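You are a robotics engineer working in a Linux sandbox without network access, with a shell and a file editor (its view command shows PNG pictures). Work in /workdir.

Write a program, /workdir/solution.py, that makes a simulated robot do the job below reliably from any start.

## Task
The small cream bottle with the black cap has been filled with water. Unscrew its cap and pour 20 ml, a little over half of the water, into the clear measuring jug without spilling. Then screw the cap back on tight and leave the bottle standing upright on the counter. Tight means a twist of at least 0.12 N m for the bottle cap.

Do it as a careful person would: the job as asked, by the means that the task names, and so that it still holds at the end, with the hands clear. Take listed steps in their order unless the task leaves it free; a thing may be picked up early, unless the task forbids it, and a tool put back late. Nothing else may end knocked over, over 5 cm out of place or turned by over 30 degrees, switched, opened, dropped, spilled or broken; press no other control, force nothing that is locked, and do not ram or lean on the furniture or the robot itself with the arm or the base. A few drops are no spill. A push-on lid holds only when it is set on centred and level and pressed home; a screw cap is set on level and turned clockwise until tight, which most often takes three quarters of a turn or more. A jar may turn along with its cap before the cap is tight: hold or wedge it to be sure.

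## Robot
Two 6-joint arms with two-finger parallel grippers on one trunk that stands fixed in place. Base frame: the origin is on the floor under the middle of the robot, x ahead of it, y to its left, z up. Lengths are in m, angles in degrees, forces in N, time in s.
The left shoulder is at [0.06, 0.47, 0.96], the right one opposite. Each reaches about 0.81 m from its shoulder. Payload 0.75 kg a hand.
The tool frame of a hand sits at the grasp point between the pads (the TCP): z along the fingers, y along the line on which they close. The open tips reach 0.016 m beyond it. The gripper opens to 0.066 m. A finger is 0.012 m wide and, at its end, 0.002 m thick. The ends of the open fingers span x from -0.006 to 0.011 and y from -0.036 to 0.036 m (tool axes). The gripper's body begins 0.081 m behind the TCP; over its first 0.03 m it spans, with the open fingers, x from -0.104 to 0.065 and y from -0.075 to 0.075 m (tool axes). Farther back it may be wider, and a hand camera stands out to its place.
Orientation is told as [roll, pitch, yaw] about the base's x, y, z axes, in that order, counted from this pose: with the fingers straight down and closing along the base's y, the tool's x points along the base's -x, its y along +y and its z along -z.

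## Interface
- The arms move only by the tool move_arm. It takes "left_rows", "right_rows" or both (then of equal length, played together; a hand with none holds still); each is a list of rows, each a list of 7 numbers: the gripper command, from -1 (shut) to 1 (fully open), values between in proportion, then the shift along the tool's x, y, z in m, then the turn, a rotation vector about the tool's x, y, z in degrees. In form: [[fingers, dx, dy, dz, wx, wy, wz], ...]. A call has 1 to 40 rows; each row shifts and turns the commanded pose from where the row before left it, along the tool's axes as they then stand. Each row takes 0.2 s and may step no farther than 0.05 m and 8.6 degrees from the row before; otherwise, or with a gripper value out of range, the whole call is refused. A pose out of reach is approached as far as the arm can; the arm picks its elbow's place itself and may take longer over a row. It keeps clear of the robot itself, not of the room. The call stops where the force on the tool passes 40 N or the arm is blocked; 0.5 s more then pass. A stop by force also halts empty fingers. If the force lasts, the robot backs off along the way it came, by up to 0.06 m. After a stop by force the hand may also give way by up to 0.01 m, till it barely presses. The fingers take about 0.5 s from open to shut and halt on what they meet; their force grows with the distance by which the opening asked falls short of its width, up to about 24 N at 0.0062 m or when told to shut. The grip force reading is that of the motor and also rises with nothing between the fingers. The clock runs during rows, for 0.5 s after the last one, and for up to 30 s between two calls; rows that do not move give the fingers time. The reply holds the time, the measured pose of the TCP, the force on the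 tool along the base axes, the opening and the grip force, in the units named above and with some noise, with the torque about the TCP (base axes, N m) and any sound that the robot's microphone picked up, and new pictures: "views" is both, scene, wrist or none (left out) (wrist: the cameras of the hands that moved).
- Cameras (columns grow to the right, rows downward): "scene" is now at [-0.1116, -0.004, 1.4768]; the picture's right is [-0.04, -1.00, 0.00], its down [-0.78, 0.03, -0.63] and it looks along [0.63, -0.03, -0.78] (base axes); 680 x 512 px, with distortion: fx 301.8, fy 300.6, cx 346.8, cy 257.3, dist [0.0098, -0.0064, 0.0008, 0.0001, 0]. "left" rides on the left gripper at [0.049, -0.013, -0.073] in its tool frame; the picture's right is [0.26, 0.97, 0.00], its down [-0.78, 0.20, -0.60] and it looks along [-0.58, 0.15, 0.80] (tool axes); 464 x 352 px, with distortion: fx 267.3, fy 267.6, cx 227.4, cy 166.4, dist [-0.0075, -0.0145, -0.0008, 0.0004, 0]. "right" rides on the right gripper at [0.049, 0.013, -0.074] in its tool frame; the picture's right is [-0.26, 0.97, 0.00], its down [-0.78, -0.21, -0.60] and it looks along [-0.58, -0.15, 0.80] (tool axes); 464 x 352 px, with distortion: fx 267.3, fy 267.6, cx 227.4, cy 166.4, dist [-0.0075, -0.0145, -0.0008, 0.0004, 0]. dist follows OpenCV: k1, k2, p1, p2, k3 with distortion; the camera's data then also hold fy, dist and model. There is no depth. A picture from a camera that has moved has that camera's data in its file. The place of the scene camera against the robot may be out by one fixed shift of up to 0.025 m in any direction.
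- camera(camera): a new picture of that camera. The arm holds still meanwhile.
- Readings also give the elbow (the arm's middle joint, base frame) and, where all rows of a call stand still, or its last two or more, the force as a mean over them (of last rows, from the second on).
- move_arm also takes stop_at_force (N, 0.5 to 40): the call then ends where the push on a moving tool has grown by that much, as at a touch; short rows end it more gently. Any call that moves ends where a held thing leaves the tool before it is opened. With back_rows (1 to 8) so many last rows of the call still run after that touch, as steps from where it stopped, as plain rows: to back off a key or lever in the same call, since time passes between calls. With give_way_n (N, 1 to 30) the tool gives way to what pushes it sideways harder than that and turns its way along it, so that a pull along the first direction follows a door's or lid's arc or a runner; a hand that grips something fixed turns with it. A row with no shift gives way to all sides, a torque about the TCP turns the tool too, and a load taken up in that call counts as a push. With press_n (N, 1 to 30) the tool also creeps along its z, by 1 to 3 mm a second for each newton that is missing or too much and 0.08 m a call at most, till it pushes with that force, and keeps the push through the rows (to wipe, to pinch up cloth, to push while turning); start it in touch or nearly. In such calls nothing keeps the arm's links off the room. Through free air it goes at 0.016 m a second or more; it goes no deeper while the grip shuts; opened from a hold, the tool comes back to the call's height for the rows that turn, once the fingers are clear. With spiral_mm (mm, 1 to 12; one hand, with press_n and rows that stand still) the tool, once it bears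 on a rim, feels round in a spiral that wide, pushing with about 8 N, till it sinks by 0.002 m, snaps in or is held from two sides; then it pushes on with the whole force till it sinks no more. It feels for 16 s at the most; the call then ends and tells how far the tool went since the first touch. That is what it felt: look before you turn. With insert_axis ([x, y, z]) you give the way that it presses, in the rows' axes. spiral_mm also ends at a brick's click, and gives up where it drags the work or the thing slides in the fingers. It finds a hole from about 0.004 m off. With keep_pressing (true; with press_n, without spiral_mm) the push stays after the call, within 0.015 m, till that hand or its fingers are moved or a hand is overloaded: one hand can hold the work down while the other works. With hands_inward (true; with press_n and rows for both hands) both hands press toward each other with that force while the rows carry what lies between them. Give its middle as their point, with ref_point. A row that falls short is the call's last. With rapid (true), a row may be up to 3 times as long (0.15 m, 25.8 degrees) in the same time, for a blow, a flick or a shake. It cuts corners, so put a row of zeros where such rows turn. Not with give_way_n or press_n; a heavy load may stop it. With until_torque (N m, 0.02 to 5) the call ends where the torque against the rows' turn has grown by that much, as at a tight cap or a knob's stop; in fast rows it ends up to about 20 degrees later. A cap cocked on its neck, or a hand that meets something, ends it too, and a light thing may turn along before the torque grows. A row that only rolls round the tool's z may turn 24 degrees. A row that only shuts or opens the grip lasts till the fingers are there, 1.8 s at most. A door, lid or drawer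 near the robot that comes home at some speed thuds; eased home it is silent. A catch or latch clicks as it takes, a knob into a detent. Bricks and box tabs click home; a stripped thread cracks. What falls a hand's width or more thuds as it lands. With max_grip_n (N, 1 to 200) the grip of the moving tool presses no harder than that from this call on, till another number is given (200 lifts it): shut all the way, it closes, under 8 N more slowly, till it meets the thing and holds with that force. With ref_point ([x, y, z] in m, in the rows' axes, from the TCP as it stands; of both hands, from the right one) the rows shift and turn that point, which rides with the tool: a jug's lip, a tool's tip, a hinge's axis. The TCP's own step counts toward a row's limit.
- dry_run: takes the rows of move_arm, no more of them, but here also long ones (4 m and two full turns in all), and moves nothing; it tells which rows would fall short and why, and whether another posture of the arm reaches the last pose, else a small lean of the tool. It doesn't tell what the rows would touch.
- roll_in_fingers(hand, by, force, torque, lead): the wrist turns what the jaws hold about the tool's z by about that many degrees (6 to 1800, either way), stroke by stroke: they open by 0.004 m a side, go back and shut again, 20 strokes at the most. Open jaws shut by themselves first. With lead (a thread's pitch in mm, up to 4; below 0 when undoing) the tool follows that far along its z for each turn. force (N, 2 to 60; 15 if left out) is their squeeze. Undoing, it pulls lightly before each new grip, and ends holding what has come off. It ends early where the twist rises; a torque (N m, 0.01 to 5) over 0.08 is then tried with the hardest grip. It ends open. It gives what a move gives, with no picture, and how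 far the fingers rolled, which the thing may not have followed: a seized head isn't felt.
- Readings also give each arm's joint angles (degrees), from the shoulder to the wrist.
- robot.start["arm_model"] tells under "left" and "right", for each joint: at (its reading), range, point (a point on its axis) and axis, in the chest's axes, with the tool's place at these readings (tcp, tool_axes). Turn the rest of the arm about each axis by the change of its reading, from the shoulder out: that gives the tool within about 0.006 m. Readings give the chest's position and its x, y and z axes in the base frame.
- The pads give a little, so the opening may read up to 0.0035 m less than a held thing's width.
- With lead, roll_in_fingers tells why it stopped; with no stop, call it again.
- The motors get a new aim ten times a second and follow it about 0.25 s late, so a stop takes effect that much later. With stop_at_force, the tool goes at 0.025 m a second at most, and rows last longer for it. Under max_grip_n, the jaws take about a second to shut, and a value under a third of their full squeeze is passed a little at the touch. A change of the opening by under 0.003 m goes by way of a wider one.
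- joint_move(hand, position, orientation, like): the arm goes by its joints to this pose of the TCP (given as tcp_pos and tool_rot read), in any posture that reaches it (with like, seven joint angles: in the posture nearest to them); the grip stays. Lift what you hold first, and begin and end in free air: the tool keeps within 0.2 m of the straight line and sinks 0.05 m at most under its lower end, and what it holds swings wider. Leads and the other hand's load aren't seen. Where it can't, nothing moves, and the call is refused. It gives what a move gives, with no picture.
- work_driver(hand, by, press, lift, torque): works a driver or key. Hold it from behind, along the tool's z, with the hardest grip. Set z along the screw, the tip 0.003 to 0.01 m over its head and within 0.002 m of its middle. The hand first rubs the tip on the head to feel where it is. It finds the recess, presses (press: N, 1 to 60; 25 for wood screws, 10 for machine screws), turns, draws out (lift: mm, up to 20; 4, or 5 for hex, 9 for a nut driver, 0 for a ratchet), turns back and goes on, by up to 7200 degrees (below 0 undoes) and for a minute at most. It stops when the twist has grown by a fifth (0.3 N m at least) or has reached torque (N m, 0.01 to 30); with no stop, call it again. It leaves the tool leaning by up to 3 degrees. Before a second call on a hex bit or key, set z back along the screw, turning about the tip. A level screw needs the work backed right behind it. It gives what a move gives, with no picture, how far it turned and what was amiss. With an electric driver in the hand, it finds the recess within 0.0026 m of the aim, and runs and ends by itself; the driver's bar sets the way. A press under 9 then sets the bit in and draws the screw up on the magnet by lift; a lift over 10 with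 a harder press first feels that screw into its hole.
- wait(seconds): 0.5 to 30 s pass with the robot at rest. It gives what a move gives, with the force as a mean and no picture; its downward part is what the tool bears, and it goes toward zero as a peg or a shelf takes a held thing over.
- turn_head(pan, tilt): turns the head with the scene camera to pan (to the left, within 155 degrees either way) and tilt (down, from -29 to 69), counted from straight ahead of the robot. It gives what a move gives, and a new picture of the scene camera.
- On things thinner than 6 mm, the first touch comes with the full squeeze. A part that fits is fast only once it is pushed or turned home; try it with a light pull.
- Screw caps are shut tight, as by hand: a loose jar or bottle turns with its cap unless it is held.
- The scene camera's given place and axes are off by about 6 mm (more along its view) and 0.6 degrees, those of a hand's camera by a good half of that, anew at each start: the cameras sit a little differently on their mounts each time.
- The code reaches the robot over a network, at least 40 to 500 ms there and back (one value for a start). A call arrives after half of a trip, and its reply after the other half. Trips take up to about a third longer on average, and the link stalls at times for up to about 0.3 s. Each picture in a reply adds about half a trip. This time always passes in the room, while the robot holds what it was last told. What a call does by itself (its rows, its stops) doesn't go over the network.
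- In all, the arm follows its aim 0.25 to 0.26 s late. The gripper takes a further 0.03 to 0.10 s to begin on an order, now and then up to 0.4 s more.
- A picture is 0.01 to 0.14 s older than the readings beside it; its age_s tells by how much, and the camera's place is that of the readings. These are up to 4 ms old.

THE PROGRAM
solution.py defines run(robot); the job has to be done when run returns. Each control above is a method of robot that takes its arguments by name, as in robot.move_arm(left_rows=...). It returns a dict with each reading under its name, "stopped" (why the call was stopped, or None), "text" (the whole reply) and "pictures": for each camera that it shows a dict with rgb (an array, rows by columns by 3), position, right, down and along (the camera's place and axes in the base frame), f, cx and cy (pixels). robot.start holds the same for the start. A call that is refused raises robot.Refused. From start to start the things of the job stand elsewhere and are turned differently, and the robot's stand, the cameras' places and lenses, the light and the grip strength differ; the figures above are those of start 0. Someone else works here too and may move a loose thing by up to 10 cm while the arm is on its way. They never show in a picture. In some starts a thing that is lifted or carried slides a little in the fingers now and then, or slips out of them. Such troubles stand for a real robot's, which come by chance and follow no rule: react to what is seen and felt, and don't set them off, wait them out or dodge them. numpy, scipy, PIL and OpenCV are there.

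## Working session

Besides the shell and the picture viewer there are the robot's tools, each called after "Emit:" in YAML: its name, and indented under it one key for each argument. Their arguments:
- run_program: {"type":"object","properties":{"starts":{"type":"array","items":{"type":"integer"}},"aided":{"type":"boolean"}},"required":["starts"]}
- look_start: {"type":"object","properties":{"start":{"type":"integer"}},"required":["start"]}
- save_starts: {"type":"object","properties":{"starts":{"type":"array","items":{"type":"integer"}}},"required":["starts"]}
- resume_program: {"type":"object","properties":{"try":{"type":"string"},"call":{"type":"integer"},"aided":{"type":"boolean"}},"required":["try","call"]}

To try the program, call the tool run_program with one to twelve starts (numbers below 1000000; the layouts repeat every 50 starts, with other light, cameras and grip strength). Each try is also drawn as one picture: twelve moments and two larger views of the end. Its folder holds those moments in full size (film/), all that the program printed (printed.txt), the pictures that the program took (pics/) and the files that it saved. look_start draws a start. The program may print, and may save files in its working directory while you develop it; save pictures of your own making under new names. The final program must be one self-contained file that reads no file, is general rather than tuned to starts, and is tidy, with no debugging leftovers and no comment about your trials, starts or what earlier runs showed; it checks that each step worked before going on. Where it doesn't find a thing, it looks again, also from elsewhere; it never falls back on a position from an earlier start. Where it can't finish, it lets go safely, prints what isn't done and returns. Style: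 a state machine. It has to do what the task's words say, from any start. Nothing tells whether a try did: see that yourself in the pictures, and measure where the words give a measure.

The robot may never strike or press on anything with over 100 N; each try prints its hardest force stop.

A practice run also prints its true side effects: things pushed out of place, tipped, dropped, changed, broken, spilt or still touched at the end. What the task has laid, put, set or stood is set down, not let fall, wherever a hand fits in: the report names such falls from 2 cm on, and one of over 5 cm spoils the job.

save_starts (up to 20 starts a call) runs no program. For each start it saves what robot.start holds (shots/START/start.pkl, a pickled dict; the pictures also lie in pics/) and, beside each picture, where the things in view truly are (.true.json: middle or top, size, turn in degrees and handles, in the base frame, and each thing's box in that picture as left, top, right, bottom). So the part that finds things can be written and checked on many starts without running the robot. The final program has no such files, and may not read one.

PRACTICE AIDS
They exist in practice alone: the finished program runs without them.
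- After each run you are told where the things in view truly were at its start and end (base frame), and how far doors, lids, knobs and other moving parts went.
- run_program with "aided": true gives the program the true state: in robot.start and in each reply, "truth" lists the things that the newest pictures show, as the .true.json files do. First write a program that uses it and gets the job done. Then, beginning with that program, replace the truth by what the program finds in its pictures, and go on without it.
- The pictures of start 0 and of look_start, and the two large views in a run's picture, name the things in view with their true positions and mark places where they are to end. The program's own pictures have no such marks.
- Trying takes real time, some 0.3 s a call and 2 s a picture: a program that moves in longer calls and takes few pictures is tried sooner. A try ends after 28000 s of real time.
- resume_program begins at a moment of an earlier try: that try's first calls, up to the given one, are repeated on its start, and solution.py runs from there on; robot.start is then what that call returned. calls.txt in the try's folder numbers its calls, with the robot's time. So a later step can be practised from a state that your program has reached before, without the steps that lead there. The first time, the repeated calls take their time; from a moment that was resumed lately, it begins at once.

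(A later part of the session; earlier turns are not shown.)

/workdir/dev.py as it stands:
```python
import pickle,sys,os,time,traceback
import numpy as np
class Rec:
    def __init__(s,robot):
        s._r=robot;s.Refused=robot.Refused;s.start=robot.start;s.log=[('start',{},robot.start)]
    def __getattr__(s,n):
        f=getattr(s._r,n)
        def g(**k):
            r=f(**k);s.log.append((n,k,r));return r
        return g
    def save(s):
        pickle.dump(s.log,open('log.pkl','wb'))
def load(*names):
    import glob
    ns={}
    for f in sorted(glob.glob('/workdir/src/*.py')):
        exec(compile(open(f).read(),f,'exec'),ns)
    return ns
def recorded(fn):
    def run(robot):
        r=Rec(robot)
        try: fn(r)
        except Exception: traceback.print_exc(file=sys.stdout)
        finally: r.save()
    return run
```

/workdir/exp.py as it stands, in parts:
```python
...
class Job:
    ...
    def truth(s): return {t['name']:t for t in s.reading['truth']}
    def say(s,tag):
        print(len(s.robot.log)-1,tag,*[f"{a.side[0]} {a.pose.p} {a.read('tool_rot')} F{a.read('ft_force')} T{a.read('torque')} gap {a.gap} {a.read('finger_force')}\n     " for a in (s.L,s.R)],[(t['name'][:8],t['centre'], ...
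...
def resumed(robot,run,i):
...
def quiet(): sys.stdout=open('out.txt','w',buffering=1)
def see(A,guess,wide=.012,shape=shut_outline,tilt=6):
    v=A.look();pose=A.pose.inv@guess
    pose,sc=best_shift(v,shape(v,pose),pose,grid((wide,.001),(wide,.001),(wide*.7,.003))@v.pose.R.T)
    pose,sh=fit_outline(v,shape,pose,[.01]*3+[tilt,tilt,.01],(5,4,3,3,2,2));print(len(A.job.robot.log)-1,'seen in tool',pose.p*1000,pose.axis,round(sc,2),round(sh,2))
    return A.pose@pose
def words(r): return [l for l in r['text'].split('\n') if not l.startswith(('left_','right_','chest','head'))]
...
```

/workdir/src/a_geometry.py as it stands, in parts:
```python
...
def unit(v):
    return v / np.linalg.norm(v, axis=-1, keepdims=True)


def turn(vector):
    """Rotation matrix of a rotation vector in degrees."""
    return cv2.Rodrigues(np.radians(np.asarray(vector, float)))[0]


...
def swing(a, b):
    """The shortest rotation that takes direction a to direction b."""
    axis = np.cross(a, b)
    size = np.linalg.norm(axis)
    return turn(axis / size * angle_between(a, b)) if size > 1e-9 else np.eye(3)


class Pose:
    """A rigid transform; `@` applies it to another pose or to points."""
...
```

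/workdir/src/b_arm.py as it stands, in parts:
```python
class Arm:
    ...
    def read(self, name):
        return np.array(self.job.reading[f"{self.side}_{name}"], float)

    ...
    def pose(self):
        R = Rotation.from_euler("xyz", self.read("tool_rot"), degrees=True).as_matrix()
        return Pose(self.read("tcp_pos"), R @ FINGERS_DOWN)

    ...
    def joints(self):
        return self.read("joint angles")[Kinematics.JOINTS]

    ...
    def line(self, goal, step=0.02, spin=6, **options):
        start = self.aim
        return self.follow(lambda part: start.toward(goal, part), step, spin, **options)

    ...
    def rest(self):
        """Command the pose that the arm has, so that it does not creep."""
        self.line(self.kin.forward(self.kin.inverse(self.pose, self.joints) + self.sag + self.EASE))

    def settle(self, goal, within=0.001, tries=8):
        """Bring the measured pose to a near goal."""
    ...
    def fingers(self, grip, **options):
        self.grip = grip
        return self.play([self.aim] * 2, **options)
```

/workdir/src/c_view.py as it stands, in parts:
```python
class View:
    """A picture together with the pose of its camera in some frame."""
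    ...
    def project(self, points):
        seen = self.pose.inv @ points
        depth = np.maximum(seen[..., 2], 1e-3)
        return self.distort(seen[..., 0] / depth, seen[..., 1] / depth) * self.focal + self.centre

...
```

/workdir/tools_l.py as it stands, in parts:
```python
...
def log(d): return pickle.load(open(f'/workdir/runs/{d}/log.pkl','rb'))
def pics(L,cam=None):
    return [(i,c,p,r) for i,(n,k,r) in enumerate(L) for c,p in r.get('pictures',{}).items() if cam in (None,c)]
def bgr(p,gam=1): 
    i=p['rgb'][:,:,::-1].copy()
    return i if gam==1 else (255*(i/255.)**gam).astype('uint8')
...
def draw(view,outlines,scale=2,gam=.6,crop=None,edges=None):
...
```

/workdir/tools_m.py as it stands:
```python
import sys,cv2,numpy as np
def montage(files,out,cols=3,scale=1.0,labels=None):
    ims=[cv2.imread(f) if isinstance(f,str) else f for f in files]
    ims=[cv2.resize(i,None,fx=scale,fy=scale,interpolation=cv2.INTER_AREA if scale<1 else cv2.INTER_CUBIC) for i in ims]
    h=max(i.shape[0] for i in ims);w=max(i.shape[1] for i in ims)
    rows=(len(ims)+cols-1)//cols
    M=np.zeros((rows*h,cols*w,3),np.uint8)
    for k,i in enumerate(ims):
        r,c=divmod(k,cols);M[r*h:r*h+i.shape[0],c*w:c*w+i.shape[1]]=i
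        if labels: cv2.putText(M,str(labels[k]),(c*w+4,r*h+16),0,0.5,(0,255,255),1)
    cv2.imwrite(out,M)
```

```bash
cd /workdir; cat runs/014_start2/out.txt | sed "s/('measurin[^)]*), //" | cut -c1-200; cat > tmp/s.py <<'E'
import sys;sys.path.insert(0,'/workdir')
from tools_l import *
P=[x for x in pics(log('014_start2')) if x[0]>177]
montage([bgr(p,.7)[(50 if c=='left' else 130):(270 if c=='left' else 350),130:330] for i,c,p,r in P],'tmp/a.png',8,1.25,[f'{i}' for i,c,p,r in P])
E
python tmp/s.py
```

```text
178
    ring [-5.8506 -0.6414 29.8025] [-0.0136  0.0078 -0.9999] 0.29 0.82
    ring in cap [  1.0214   0.0362 -30.8945] [ 307.0878  165.6261 1089.7056]
(7, np.float64(0.0007806021599581595), np.float64(0.3000000000000063))
188 aligned l [0.3061 0.1705 1.1167] [ -4.5   1.5 -52.5] F[ 1.1 -0.9  3.5] T[ 0.16  0.04 -0.01] gap 0.0212 28.0
      r [0.2887 0.1698 1.0401] [ -0.5 -84.1  70.6] F[ 0.1 -0.3 -0.8] T[ 0.03 -0.08  0.03] gap 0.0269 28.0
      [('shower g', [0.308, 0.16, 1.038], 4, -159.0, {}), ('bottle c', [0.311, 0.16, 1.107], 0, 10.0, {})]
189
    ring [-4.4645  0.2257 27.1375] [-0.0119  0.0084 -0.9999] 0.7536231884057971
    ring in cap [ -0.1554  -1.1469 -28.2505] [ 306.8748  166.3623 1089.5209]
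(7, np.float64(0.001277736640819736), np.float64(0.4123105133080023))
199 aligned l [0.3058 0.1717 1.1138] [ -4.5   2.1 -52.1] F[-1.8  1.5 -0.9] T[-0.1  -0.21  0.02] gap 0.0212 28.3
      r [0.2887 0.1698 1.0402] [ -0.3 -84.1  70.4] F[0.1 1.4 0.3] T[ 0.   -0.04  0.01] gap 0.0269 28.0
      [('shower g', [0.307, 0.16, 1.038], 4, -159.0, {}), ('bottle c', [0.31, 0.161, 1.104], 1, 10.0, {})]
200
    ring [-6.0585 -0.3086 24.0442] [-0.0024  0.0083 -1.    ] 0.7894736842105263
    ring in cap [  0.6848   0.2661 -25.1372] [ 307.2488  166.2671 1089.6483]
(5, np.float64(0.0004015119111369968), np.float64(0.7000000000000001))
207 aligned l [0.3065 0.1704 1.1102] [ -4.5   1.8 -52.2] F[ 2.1 -0.3 -0.8] T[-0.33 -0.16  0.02] gap 0.0212 28.3
      r [0.2887 0.1698 1.0403] [ -0.2 -84.1  70.3] F[ 0.2  0.1 -0.3] T[ 0.02 -0.06  0.02] gap 0.0269 28.2
      [('shower g', [0.307, 0.16, 1.038], 4, -159.0, {}), ('bottle c', [0.311, 0.16, 1.1], 0, 10.0, {})]
208
    ring [-4.445   0.0046 20.3288] [-0.0079  0.0085 -0.9999] 0.7719298245614035
    ring in cap [ -0.012   -1.269  -21.4408] [ 307.5762  166.4178 1089.8039]
(2, np.float64(0.0004649922449946427), np.float64(0.29848357622838456))
212 aligned l [0.3052 0.1719 1.1046] [ -4.4   1.2 -52. ] F[ 1.6 -1.3  1.9] T[-0.15  0.05 -0.03] gap 0.0212 27.8
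      r [0.2886 0.1698 1.0403] [ -0.2 -84.1  70.3] F[ 0.4 -0.9 -0.7] T[ 0.   -0.02  0.04] gap 0.0269 27.9
      [('shower g', [0.307, 0.16, 1.038], 4, -159.0, {}), ('bottle c', [0.31, 0.161, 1.094], 0, 10.0, {})]
213
    ring [-6.1566  0.0311 14.6535] [-0.0188  0.0105 -0.9998] 0.8222222222222222
    ring in cap [  0.281    0.3612 -15.7491] [ 307.9397  166.6177 1089.8616]
(2, np.float64(0.0005564356635770764), np.float64(0.3605550008177872))
217 aligned l [0.3056 0.1716 1.1045] [ -4.5   1.  -51.9] F[ 5.9 -7.6  8. ] T[0.32 0.17 0.02] gap 0.0212 27.6
      r [0.2886 0.1697 1.0404] [ -0.2 -84.1  70.2] F[ 0.9 -0.4 -1.3] T[ 0.01 -0.04  0.  ] gap 0.0269 28.3
      [('shower g', [0.307, 0.16, 1.038], 4, -159.0, {}), ('bottle c', [0.31, 0.161, 1.094], 0, 10.0, {})]
220 down l [0.3058 0.171  1.099 ] [ -4.5   1.1 -51.9] F[ 7.9 -9.3  8.9] T[0.36 0.18 0.04] gap 0.0212 28.0
      r [0.2887 0.1697 1.0404] [ -0.2 -84.1  70.2] F[-0.5 -0.1  0.1] T[0.02 0.   0.02] gap 0.0269 27.9
      [('shower g', [0.307, 0.16, 1.038], 4, -159.0, {}), ('bottle c', [0.311, 0.161, 1.089], 0, 10.0, {})]
    ring in cap [  0.2368  -0.4666 -10.1789] 0.825
223 down l [0.3056 0.1711 1.0942] [ -4.6   1.3 -51.8] F[  9.2 -10.7   8.4] T[0.3  0.17 0.01] gap 0.0212 27.9
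      r [0.2888 0.1697 1.0404] [  0.1 -84.1  69.9] F[ 0.  -1.1 -0.3] T[-0.03 -0.02 -0.03] gap 0.0269 28.4
      [('shower g', [0.308, 0.16, 1.038], 4, -159.0, {}), ('bottle c', [0.311, 0.161, 1.084], 0, 10.0, {})]
    ring in cap [ 0.4344 -0.0747 -5.3851] 0.9354838709677419
226 down l [0.3051 0.1703 1.0923] [ -4.8   1.  -51.9] F[ 10.8 -12.8  12.8] T[0.27 0.32 0.02] gap 0.0212 28.1
      r [0.2892 0.1695 1.0399] [ -4.7 -84.   74.7] F[-0.3 -0.4 -1.7] T[ 0.52 -0.25 -0.05] gap 0.0269 27.7
      [('shower g', [0.308, 0.16, 1.038], 3, -159.0, {}), ('bottle c', [0.31, 0.16, 1.082], 3, 10.0, {})]
    ring in cap [ 0.3896 -0.4909 -2.0039] 1.0
229 down l [0.3043 0.1705 1.0901] [ -4.8   0.7 -51.8] F[ 10.7 -12.   13.8] T[0.27 0.33 0.05] gap 0.0212 27.7
      r [0.289  0.1695 1.038 ] [ -5.8 -83.7  75.9] F[-0.9 -0.3 -2.2] T[ 0.42 -0.25 -0.1 ] gap 0.0269 27.6
      [('shower g', [0.307, 0.16, 1.036], 3, -159.0, {}), ('bottle c', [0.31, 0.16, 1.08], 3, 10.0, {})]
    ring in cap [ 0.4195 -0.4626 -1.8868] 1.0
232 down l [0.3041 0.1704 1.0879] [ -4.8   0.5 -51.8] F[  8.8 -10.7  14.2] T[0.23 0.34 0.06] gap 0.0212 27.6
      r [0.2884 0.1698 1.0356] [ -5.6 -83.5  75.7] F[-0.4  0.  -2. ] T[ 0.42 -0.3  -0.08] gap 0.0269 28.6
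      [('shower g', [0.307, 0.16, 1.033], 3, -159.0, {}), ('bottle c', [0.309, 0.16, 1.077], 2, 10.0, {})]
    ring in cap [ 0.4581 -0.6842 -1.2974] 1.0
235 turn l [0.3045 0.1714 1.0872] [ -4.8  -1.9 -79.8] F[ 0.6 -2.3  3.5] T[-0.12 -0.02  0.08] gap 0.0212 27.3
      r [0.2869 0.1702 1.0353] [ -5.7 -83.5  76. ] F[-2.   0.3 -1. ] T[-0.12 -0.07 -0.04] gap 0.0269 28.0
      [('shower g', [0.305, 0.16, 1.033], 2, -159.0, {}), ('bottle c', [0.307, 0.16, 1.077], 2, -19.0, {})]
['time: 429.5', "left joints allow a turn about the tool's z of: [140.0, -200.0]"]
236 turn l [0.3057 0.1716 1.0872] [  -3.8   -3.8 -107.7] F[-11.2   7.6  -9.1] T[-0.43 -0.18  0.13] gap 0.0211 28.1
      r [0.2851 0.1711 1.0356] [ -6.2 -83.5  76.6] F[-0.7  1.3 -1.2] T[-0.26 -0.03 -0.02] gap 0.0269 28.3
      [('shower g', [0.304, 0.161, 1.034], 2, -159.0, {}), ('bottle c', [0.305, 0.161, 1.077], 2, -47.0, {})]
['time: 432.0', "left joints allow a turn about the tool's z of: [110.0, -230.0]"]
237 turn l [0.3083 0.17   1.0871] [  -1.9   -5.  -136. ] F[-11.9   8.6  -9.1] T[-0.4  -0.2   0.11] gap 0.0211 27.7
      r [0.2852 0.1711 1.0358] [ -4.9 -83.6  75.3] F[-1.1  0.9 -1.7] T[-0.29 -0.09 -0.02] gap 0.0269 27.8
      [('shower g', [0.304, 0.161, 1.034], 2, -159.0, {}), ('bottle c', [0.306, 0.161, 1.077], 2, -75.0, {})]
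['time: 434.5', "left joints allow a turn about the tool's z of: [80.0, -260.0]"]
238 turn l [0.3102 0.1675 1.087 ] [   0.5   -5.3 -163.9] F[-5.8  2.5 -2.4] T[-0.29  0.17  0.09] gap 0.0211 28.4
      r [0.2855 0.171  1.0361] [ -2.8 -83.6  73.2] F[-0.8  1.9 -2.1] T[-0.19 -0.08  0.01] gap 0.0269 27.8
      [('shower g', [0.304, 0.161, 1.034], 3, -159.0, {}), ('bottle c', [0.306, 0.161, 1.077], 3, -103.0, {})]
['time: 436.9', "left joints allow a turn about the tool's z of: [60.0, -290.0]"]
239 turn l [0.3105 0.1645 1.0871] [  2.6  -4.6 168.3] F[-5.3  4.  -3. ] T[-0.32  0.18  0.08] gap 0.0209 27.8
      r [0.2858 0.1711 1.0366] [ -2.6 -83.7  73. ] F[ 0.6  2.2 -1.3] T[-0.13 -0.06 -0.01] gap 0.0269 28.0
      [('shower g', [0.304, 0.161, 1.034], 3, -159.0, {}), ('bottle c', [0.306, 0.16, 1.077], 3, -130.0, {})]
['time: 439.4', "left joints allow a turn about the tool's z of: [30.0, -310.0]"]
240 turn l [0.3087 0.1617 1.0871] [  4.   -2.7 139.9] F[-4.3  1.4 -1.6] T[-0.15  0.34  0.1 ] gap 0.0209 27.8
      r [0.2858 0.1712 1.0369] [ -5.3 -83.7  75.7] F[ 0.9  3.  -1.8] T[-0.03 -0.11 -0.04] gap 0.0269 28.2
      [('shower g', [0.304, 0.161, 1.035], 2, -159.0, {}), ('bottle c', [0.306, 0.16, 1.077], 2, -159.0, {})]
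['time: 441.8', "left joints allow a turn about the tool's z of: [0.0, -340.0]"]
```

View /workdir/tmp/a.png

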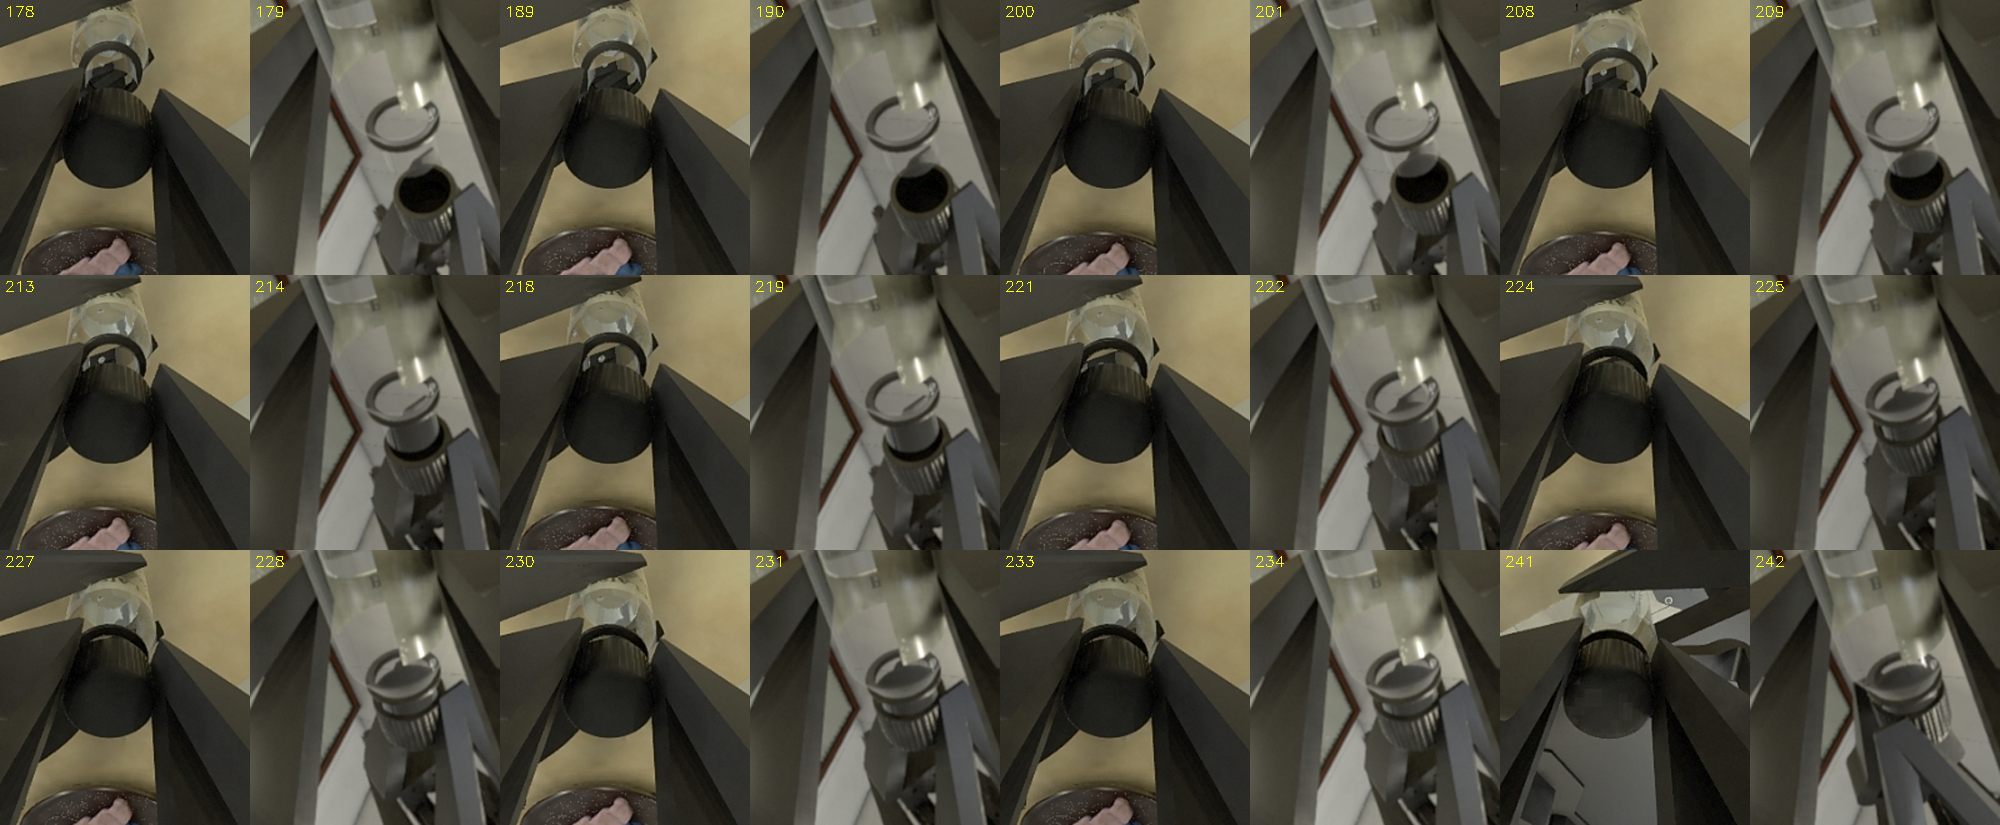

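```bash
cd /workdir; cat > solution.py <<'E'
import sys;sys.path.insert(0,'/workdir')
from exp import *
@dev.recorded
def run(robot):
    quiet()
    j=resumed(robot,'014_start2',242);L,R=j.L,j.R
    cap=L.pose@Pose([-.0059,0.0001,-.0011],swing(Z,-unit(np.array([.01,.008,1.]))))
    L.fingers(.6);R.rest();L.line(L.aim@Pose(R=turn(-170*Z)),spin=8)
    for k in range(3):
        cap=see(L,cap,tilt=3)
        g=Pose(cap.p+.002*cap.axis,swing(L.pose.axis,-cap.axis)@L.pose.R)
        L.settle(g,within=.0008)
    cap=see(L,cap);j.say('centred')
    L.line(L.aim@Pose(R=turn(-120*Z)),spin=8);see(L,cap);j.say('rolled')
    L.fingers(-1);j.say('regrip');see(L,cap)
    for k in range(16):
        r=L.line(L.aim@Pose([0,0,.0001],turn(12*Z)),spin=3);
        t=j.truth();print(len(robot.log)-1,L.read('tool_rot'),L.joints[5],L.read('torque'),R.read('torque'),L.gap,[(t[n]['centre'],t[n]['yaw'],t[n]['tilt']) for n in ('shower gel bottle','bottle cap')],words(r)[1:])
E
```

```text
(no output)
```

Emit:
resume_program:
  try: "014_start2"
  call: 242
  aided: true

```text
start 2: the program ran to its end; ended at 527 s after 42 calls; force stops 0; side effects: gel is still touched; gel/cap is still touched; picture: runs/015_start2/film.png
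truly, at the start (base frame, m): shower gel bottle middle [0.311, 0.356, 0.845], turned -132.0 degrees; measuring jug middle [0.398, -0.151, 0.872], turned 75.0 degrees; bottle cap middle [0.311, 0.356, 0.886], turned -132.0 degrees
truly, at the end (base frame, m): shower gel bottle middle [0.3, 0.148, 1.025], turned 137.0 degrees; measuring jug middle [0.398, -0.151, 0.872], turned 75.0 degrees; bottle cap middle [0.305, 0.155, 1.066], turned 35.0 degrees
```

```bash
cd /workdir; cat runs/015_start2/out.txt | sed "s/('measurin[^)]*), //;s/.left joints allow.*//" | cut -c1-230
```

```text
246 seen in tool [ 4.249  -4.0039  4.6931] [-0.0365  0.0308 -0.9989] 0.4 0.76
254 seen in tool [-0.6635  1.2994  2.5712] [ 0.0064  0.0077 -0.9999] 0.41 0.78
261 seen in tool [-0.774   0.896   2.9819] [ 0.0006 -0.0003 -1.    ] 0.39 0.72
264 seen in tool [-0.9743  1.3502  3.2968] [-0.0258  0.0114 -0.9996] 0.39 0.84
264 centred l [0.3059 0.1646 1.0808] [ -6.3   4.5 -50.4] F[ 1.8 -3.  -0.4] T[-0.07 -0.21  0.04] gap 0.0531 0.1
      r [0.2879 0.1698 1.026 ] [ -8.9 -82.8  79.2] F[-1.4 -3.   1.8] T[-0.03  0.01  0.02] gap 0.0266 28.0
      [('shower g', [0.306, 0.16, 1.024], 2, -159.0, {}), ('bottle c', [0.308, 0.16, 1.066], 2, -160.0, {})]
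266 seen in tool [-0.2532 -1.4759  3.9246] [-0.041   0.0383 -0.9984] 0.46 0.96
266 rolled l [0.3054 0.1653 1.0814] [ 7.2  3.1 70.1] F[-1.2  0.9 -3.4] T[ 0.01 -0.1  -0.02] gap 0.0531 0.0
      r [0.2879 0.1698 1.0251] [ -8.8 -82.7  79.1] F[-0.5 -2.5  1.3] T[-0.02 -0.03  0.05] gap 0.0266 28.1
      [('shower g', [0.306, 0.16, 1.023], 2, -159.0, {}), ('bottle c', [0.308, 0.16, 1.065], 2, -160.0, {})]
267 regrip l [0.3055 0.165  1.0817] [ 7.3  3.2 70.2] F[ 0.8 -2.8  0.8] T[0.17 0.   0.02] gap 0.0226 28.6
      r [0.2866 0.1703 1.025 ] [-10.6 -82.7  81. ] F[-0.9 -3.2  0.8] T[-0.16  0.    0.02] gap 0.0266 28.4
      [('shower g', [0.305, 0.16, 1.023], 2, -159.0, {}), ('bottle c', [0.306, 0.16, 1.065], 2, -160.0, {})]
268 seen in tool [0.4299 0.1774 3.6244] [ 0.003   0.0435 -0.9991] 0.29 0.96
269 [ 6.3  4.4 58.7] 107.4 [-0.08 -0.28  0.09] [-0.31  0.04 -0.03] 0.0225 [([0.305, 0.16, 1.023], -159.0, 2), ([0.307, 0.16, 1.065], -172.0, 2)] [
270 [ 5.4  5.6 46.5] 95.2 [-0.14 -0.4   0.11] [-0.35  0.13 -0.02] 0.0225 [([0.305, 0.16, 1.023], -159.0, 2), ([0.306, 0.161, 1.065], 176.0, 2)] [
271 [ 4.   6.6 34.6] 83.3 [-0.16 -0.29  0.09] [-0.27  0.06  0.02] 0.0226 [([0.306, 0.16, 1.023], -159.0, 2), ([0.307, 0.16, 1.065], 164.0, 2)] [
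272 [ 2.6  7.3 22.6] 71.3 [-0.17 -0.25  0.09] [-0.25  0.05 -0.04] 0.0226 [([0.306, 0.16, 1.024], -159.0, 2), ([0.307, 0.16, 1.065], 152.0, 2)] [
273 [ 1.   7.6 10.5] 59.3 [-0.02 -0.2   0.07] [-0.25  0.02  0.03] 0.0225 [([0.306, 0.16, 1.024], -159.0, 2), ([0.307, 0.161, 1.065], 140.0, 2)] [
274 [-0.5  7.6 -1.4] 47.5 [-0.15 -0.22  0.08] [-0.25  0.06 -0.01] 0.0225 [([0.306, 0.16, 1.024], -159.0, 2), ([0.308, 0.161, 1.065], 128.0, 2)] [
275 [ -2.    7.4 -13. ] 36.0 [-0.18 -0.37  0.2 ] [-0.37  0.1  -0.08] 0.0225 [([0.306, 0.16, 1.024], -159.0, 2), ([0.308, 0.161, 1.065], 116.0, 3)] [
276 [ -3.5   6.8 -24.9] 24.1 [ 0.33 -0.21  0.26] [-0.17  0.02 -0.17] 0.0225 [([0.306, 0.16, 1.024], -159.0, 3), ([0.308, 0.161, 1.065], 105.0, 3)] [
277 [ -5.    5.8 -36.3] 12.7 [-0.11 -0.23  0.48] [-0.21  0.03 -0.38] 0.0225 [([0.306, 0.159, 1.024], -164.0, 3), ([0.308, 0.16, 1.065], 93.0, 3)] [
278 [ -6.4   4.5 -48.9] 0.2 [-0.37 -0.3   0.44] [ 0.41 -0.06 -0.33] 0.0225 [([0.305, 0.157, 1.024], -174.0, 3), ([0.307, 0.158, 1.065], 84.0, 4)] [
279 [ -7.3   3.1 -60.6] -11.3 [-0.47 -0.23  0.52] [ 0.16 -0.01 -0.45] 0.0225 [([0.303, 0.155, 1.024], 174.0, 4), ([0.306, 0.157, 1.065], 72.0, 4)] [
280 [ -7.8   1.4 -72.2] -22.9 [0.02 0.31 0.51] [-0.01  0.08 -0.5 ] 0.0225 [([0.302, 0.153, 1.024], 164.0, 5), ([0.305, 0.156, 1.065], 61.0, 5)] [
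281 [ -8.   -0.4 -84.8] -35.5 [-0.44 -0.37  0.47] [-0.21  0.16 -0.33] 0.0226 [([0.301, 0.151, 1.025], 151.0, 8), ([0.304, 0.155, 1.065], 49.0, 8)] [
282 [ -7.7  -1.7 -96. ] -47.0 [-0.35 -0.24  0.53] [-0.22  0.12 -0.4 ] 0.0225 [([0.301, 0.15, 1.025], 147.0, 9), ([0.305, 0.156, 1.065], 45.0, 9)] [
283 [  -7.1   -2.8 -107.6] -58.9 [-0.22 -0.17  0.54] [-0.16  0.03 -0.47] 0.0226 [([0.302, 0.15, 1.025], 147.0, 10), ([0.306, 0.156, 1.066], 44.0, 10)] [
284 [  -6.2   -4.5 -119.8] -71.2 [-0.1  -0.21  0.47] [-0.05  0.08 -0.41] 0.0226 [([0.3, 0.148, 1.025], 137.0, 12), ([0.305, 0.155, 1.066], 35.0, 12)] [
```

```bash
cd /workdir; grep -c -i "crack\|sound" runs/015_start2/out.txt; cat > tmp/s.py <<'E'
import sys,json;sys.path.insert(0,'/workdir')
from tools_l import *
ims=[]
for s in range(30):
    st=pickle.load(open(f'shots/{s}/start.pkl','rb'));f=glob.glob(f'shots/{s}/**/*scene*.true.json',recursive=True)[0];T=json.load(open(f))
    T=T if isinstance(T,list) else T[list(T)[0]]
    j=[t for t in T if 'jug' in t['name']][0];b=[t for t in T if 'gel' in t['name']][0]
    v=View(st['pictures']['scene']);c=v.project(np.array(j['centre']))
    ims.append(draw(v,[],2,.8,crop=(c[0]-62,c[1]-62,124,124)))
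    d=np.array(j['centre'][:2])-b['centre'][:2];o=np.array(b['centre'][:2])-[.06,.47]
    print(s,b['centre'][:2],j['centre'][:2],'r %.2f head %.0f dist %.3f dir %.0f jugyaw %.0f'%(np.hypot(*o),np.degrees(np.arctan2(o[1],o[0])),np.hypot(*d),np.degrees(np.arctan2(d[1],d[0])),j['yaw']))
    if s==0: print(T); print(st['arm_model']['left']['range'])
montage(ims,'tmp/a.png',8,1,list(range(30)))
E
python tmp/s.py
```

```text
0Traceback (most recent call last):
  File "/workdir/tmp/s.py", line 7, in <module>
    j=[t for t in T if 'jug' in t['name']][0];b=[t for t in T if 'gel' in t['name']][0]
                  ^
TypeError: 'float' object is not iterable
```

View /workdir/tmp/a.png

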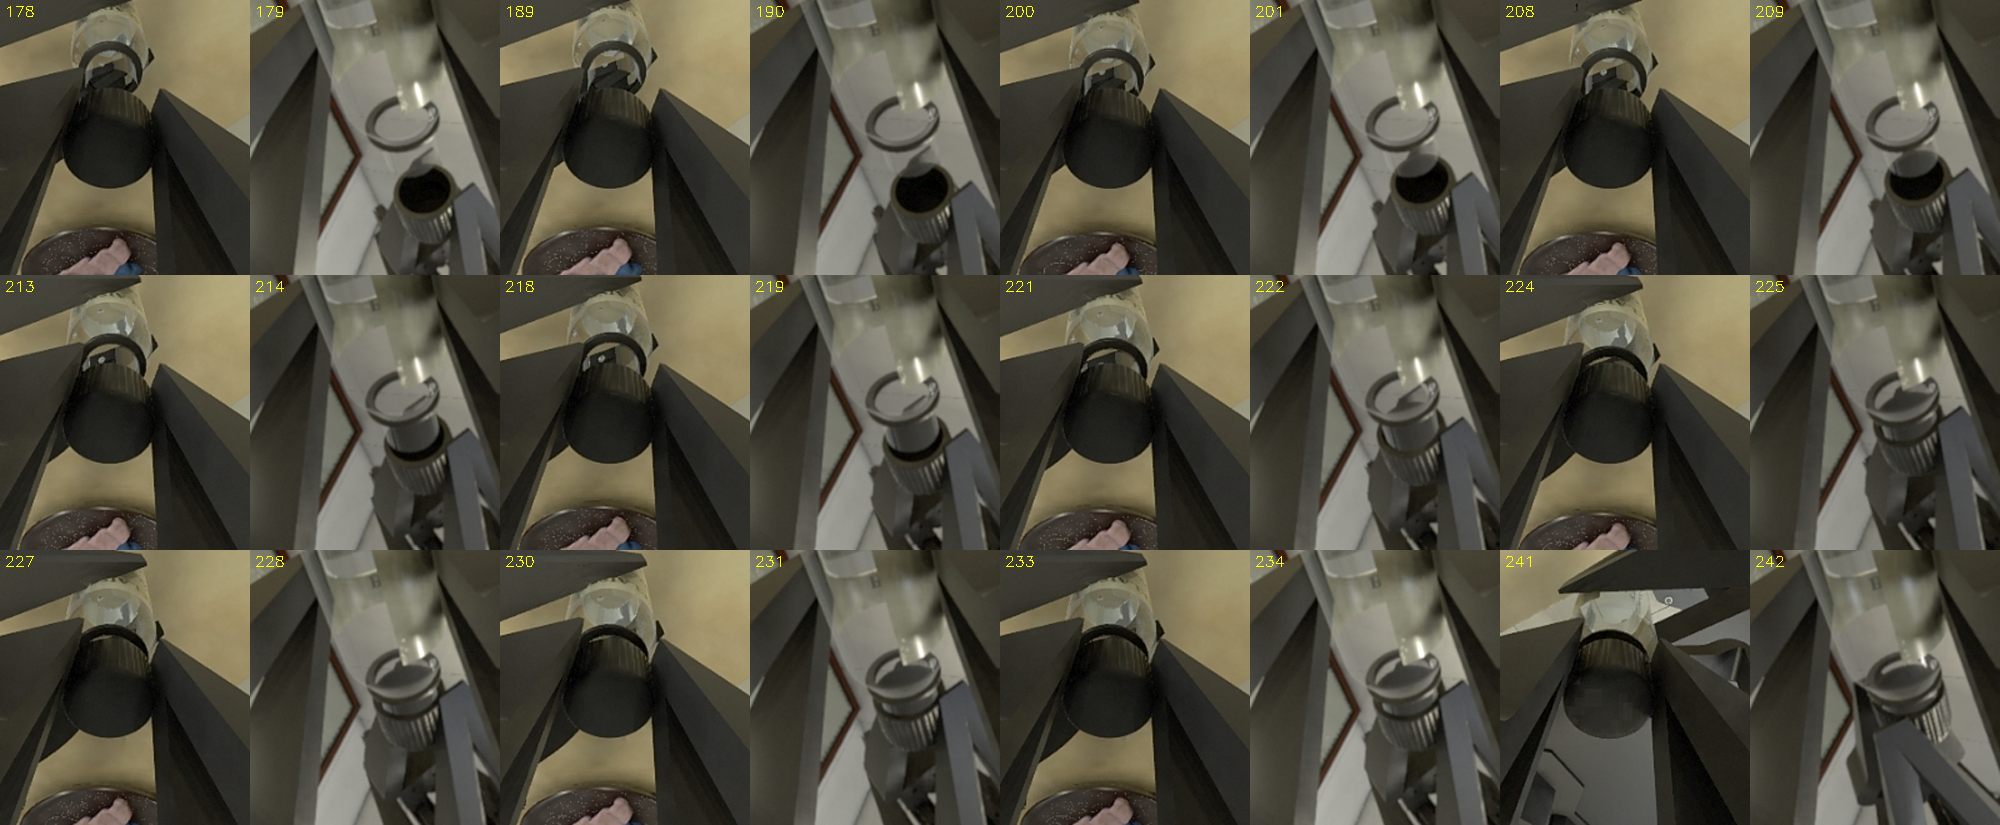

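```bash
cd /workdir; sed -i "s/T=T if isinstance(T,list) else T\[list(T)\[0\]\]/T=[x for x in T.values() if isinstance(x,list) and x and isinstance(x[0],dict)][0]/" tmp/s.py; python tmp/s.py | cut -c1-1200
```

```text
0 [0.241, 0.228] [0.298, -0.219] r 0.30 head -53 dist 0.451 dir -83 jugyaw 107
[{'name': 'shower gel bottle', 'centre': [0.241, 0.228, 0.845], 'size': [0.031, 0.031, 0.09], 'yaw': 97.0, 'tilt': 0, 'foot_top_z': [0.8, 0.89], 'box': [239, 298, 259, 322]}, {'name': 'measuring jug', 'centre': [0.298, -0.219, 0.872], 'size': [0.173, 0.12, 0.145], 'yaw': 107.0, 'tilt': 0, 'foot_top_z': [0.8, 0.945], 'handles': [[0.275, -0.142, 0.88]], 'box': [401, 235, 479, 306]}, {'name': 'bottle cap', 'centre': [0.241, 0.228, 0.886], 'size': [0.024, 0.024, 0.015], 'yaw': 97.0, 'tilt': 0, 'foot_top_z': [0.878, 0.893], 'box': [237, 292, 250, 304]}]
[[-175.0, 175.0], [-104.0, 70.0], [0.0, 0.0], [2.0, 178.0], [-175.0, 175.0], [-105.0, 126.0], [-175.0, 175.0]]
1 [0.475, 0.162] [0.378, -0.26] r 0.52 head -37 dist 0.433 dir -103 jugyaw 55
2 [0.311, 0.356] [0.398, -0.151] r 0.28 head -24 dist 0.514 dir -80 jugyaw 75
3 [0.477, 0.129] [0.36, -0.007] r 0.54 head -39 dist 0.179 dir -131 jugyaw 134
4 [0.418, 0.109] [0.406, -0.043] r 0.51 head -45 dist 0.152 dir -95 jugyaw 109
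5 [0.496, 0.012] [0.509, -0.359] r 0.63 head -46 dist 0.371 dir -88 jugyaw 88
6 [0.328, 0.206] [0.414, 0.003] r 0.38 head -45 dist 0.220 dir -67 jugyaw 154
7 [0.363, 0.174] [0.285, -0.038] r 0.42 head -44 dist 0.226 dir -110 jugyaw 127
8 [0.358, 0.046] [0.378, -0.153] r 0.52 head -55 dist 0.200 dir -84 jugyaw 144
9 [0.324, 0.138] [0.44, 0.012] r 0.42 head -52 dist 0.171 dir -47 jugyaw 104
10 [0.531, 0.101] [0.421, -0.288] r 0.60 head -38 dist 0.404 dir -106 jugyaw -143
11 [0.279, 0.017] [0.383, -0.063] r 0.50 head -64 dist 0.131 dir -38 jugyaw -82
12 [0.433, 0.075] [0.287, -0.108] r 0.54 head -47 dist 0.234 dir -129 jugyaw -37
13 [0.273, 0.272] [0.384, -0.207] r 0.29 head -43 dist 0.492 dir -77 jugyaw 105
14 [0.308, 0.28] [0.44, 0.013] r 0.31 head -37 dist 0.298 dir -64 jugyaw -94
15 [0.356, 0.245] [0.364, -0.169] r 0.37 head -37 dist 0.414 dir -89 jugyaw 165
16 [0.285, 0.218] [0.357, -0.165] r 0.34 head -48 dist 0.390 dir -79 jugyaw -119
17 [0.296, 0.31] [0.381, -0.052] r 0.29 head -34 dist 0.372 dir -77 jugyaw 72
18 [0.427, 0.289] [0.487, -0.128] r 0.41 head -26 dist 0.421 dir -82 jugyaw 112
19 [0.347, 0.208] [0.326, -0.124] r 0.39 head -42 dist 0.333 dir -94 jugyaw 175
20 [0.469, 0.08] [0.401, -0.169] r 0.57 head -44 dist 0.258 dir -105 jugyaw 8
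21 [0.379, 0.187] [0.313, -0.146] r 0.43 head -42 dist 0.339 dir -101 jugyaw 42
22 [0.297, 0.176] [0.389, 0.007] r 0.38 head -51 dist 0.192 dir -61 jugyaw -72
23 [0.357, 0.128] [0.535, -0.054] r 0.45 head -49 dist 0.255 dir -46 jugyaw -167
24 [0.469, 0.065] [0.403, -0.134] r 0.58 head -45 dist 0.210 dir -108 jugyaw 115
25 [0.513, 0.19] [0.421, -0.003] r 0.53 head -32 dist 0.214 dir -115 jugyaw 28
26 [0.318, 0.28] [0.407, -0.216] r 0.32 head -36 dist 0.504 dir -80 jugyaw -61
27 [0.504, 0.249] [0.419, -0.157] r 0.50 head -26 dist 0.415 dir -102 jugyaw 24
28 [0.508, 0.092] [0.46, -0.133] r 0.59 head -40 dist 0.230 dir -102 jugyaw -114
29 [0.446, 0.226] [0.363, -0.162] r 0.46 head -32 dist 0.397 dir -102 jugyaw -107
```

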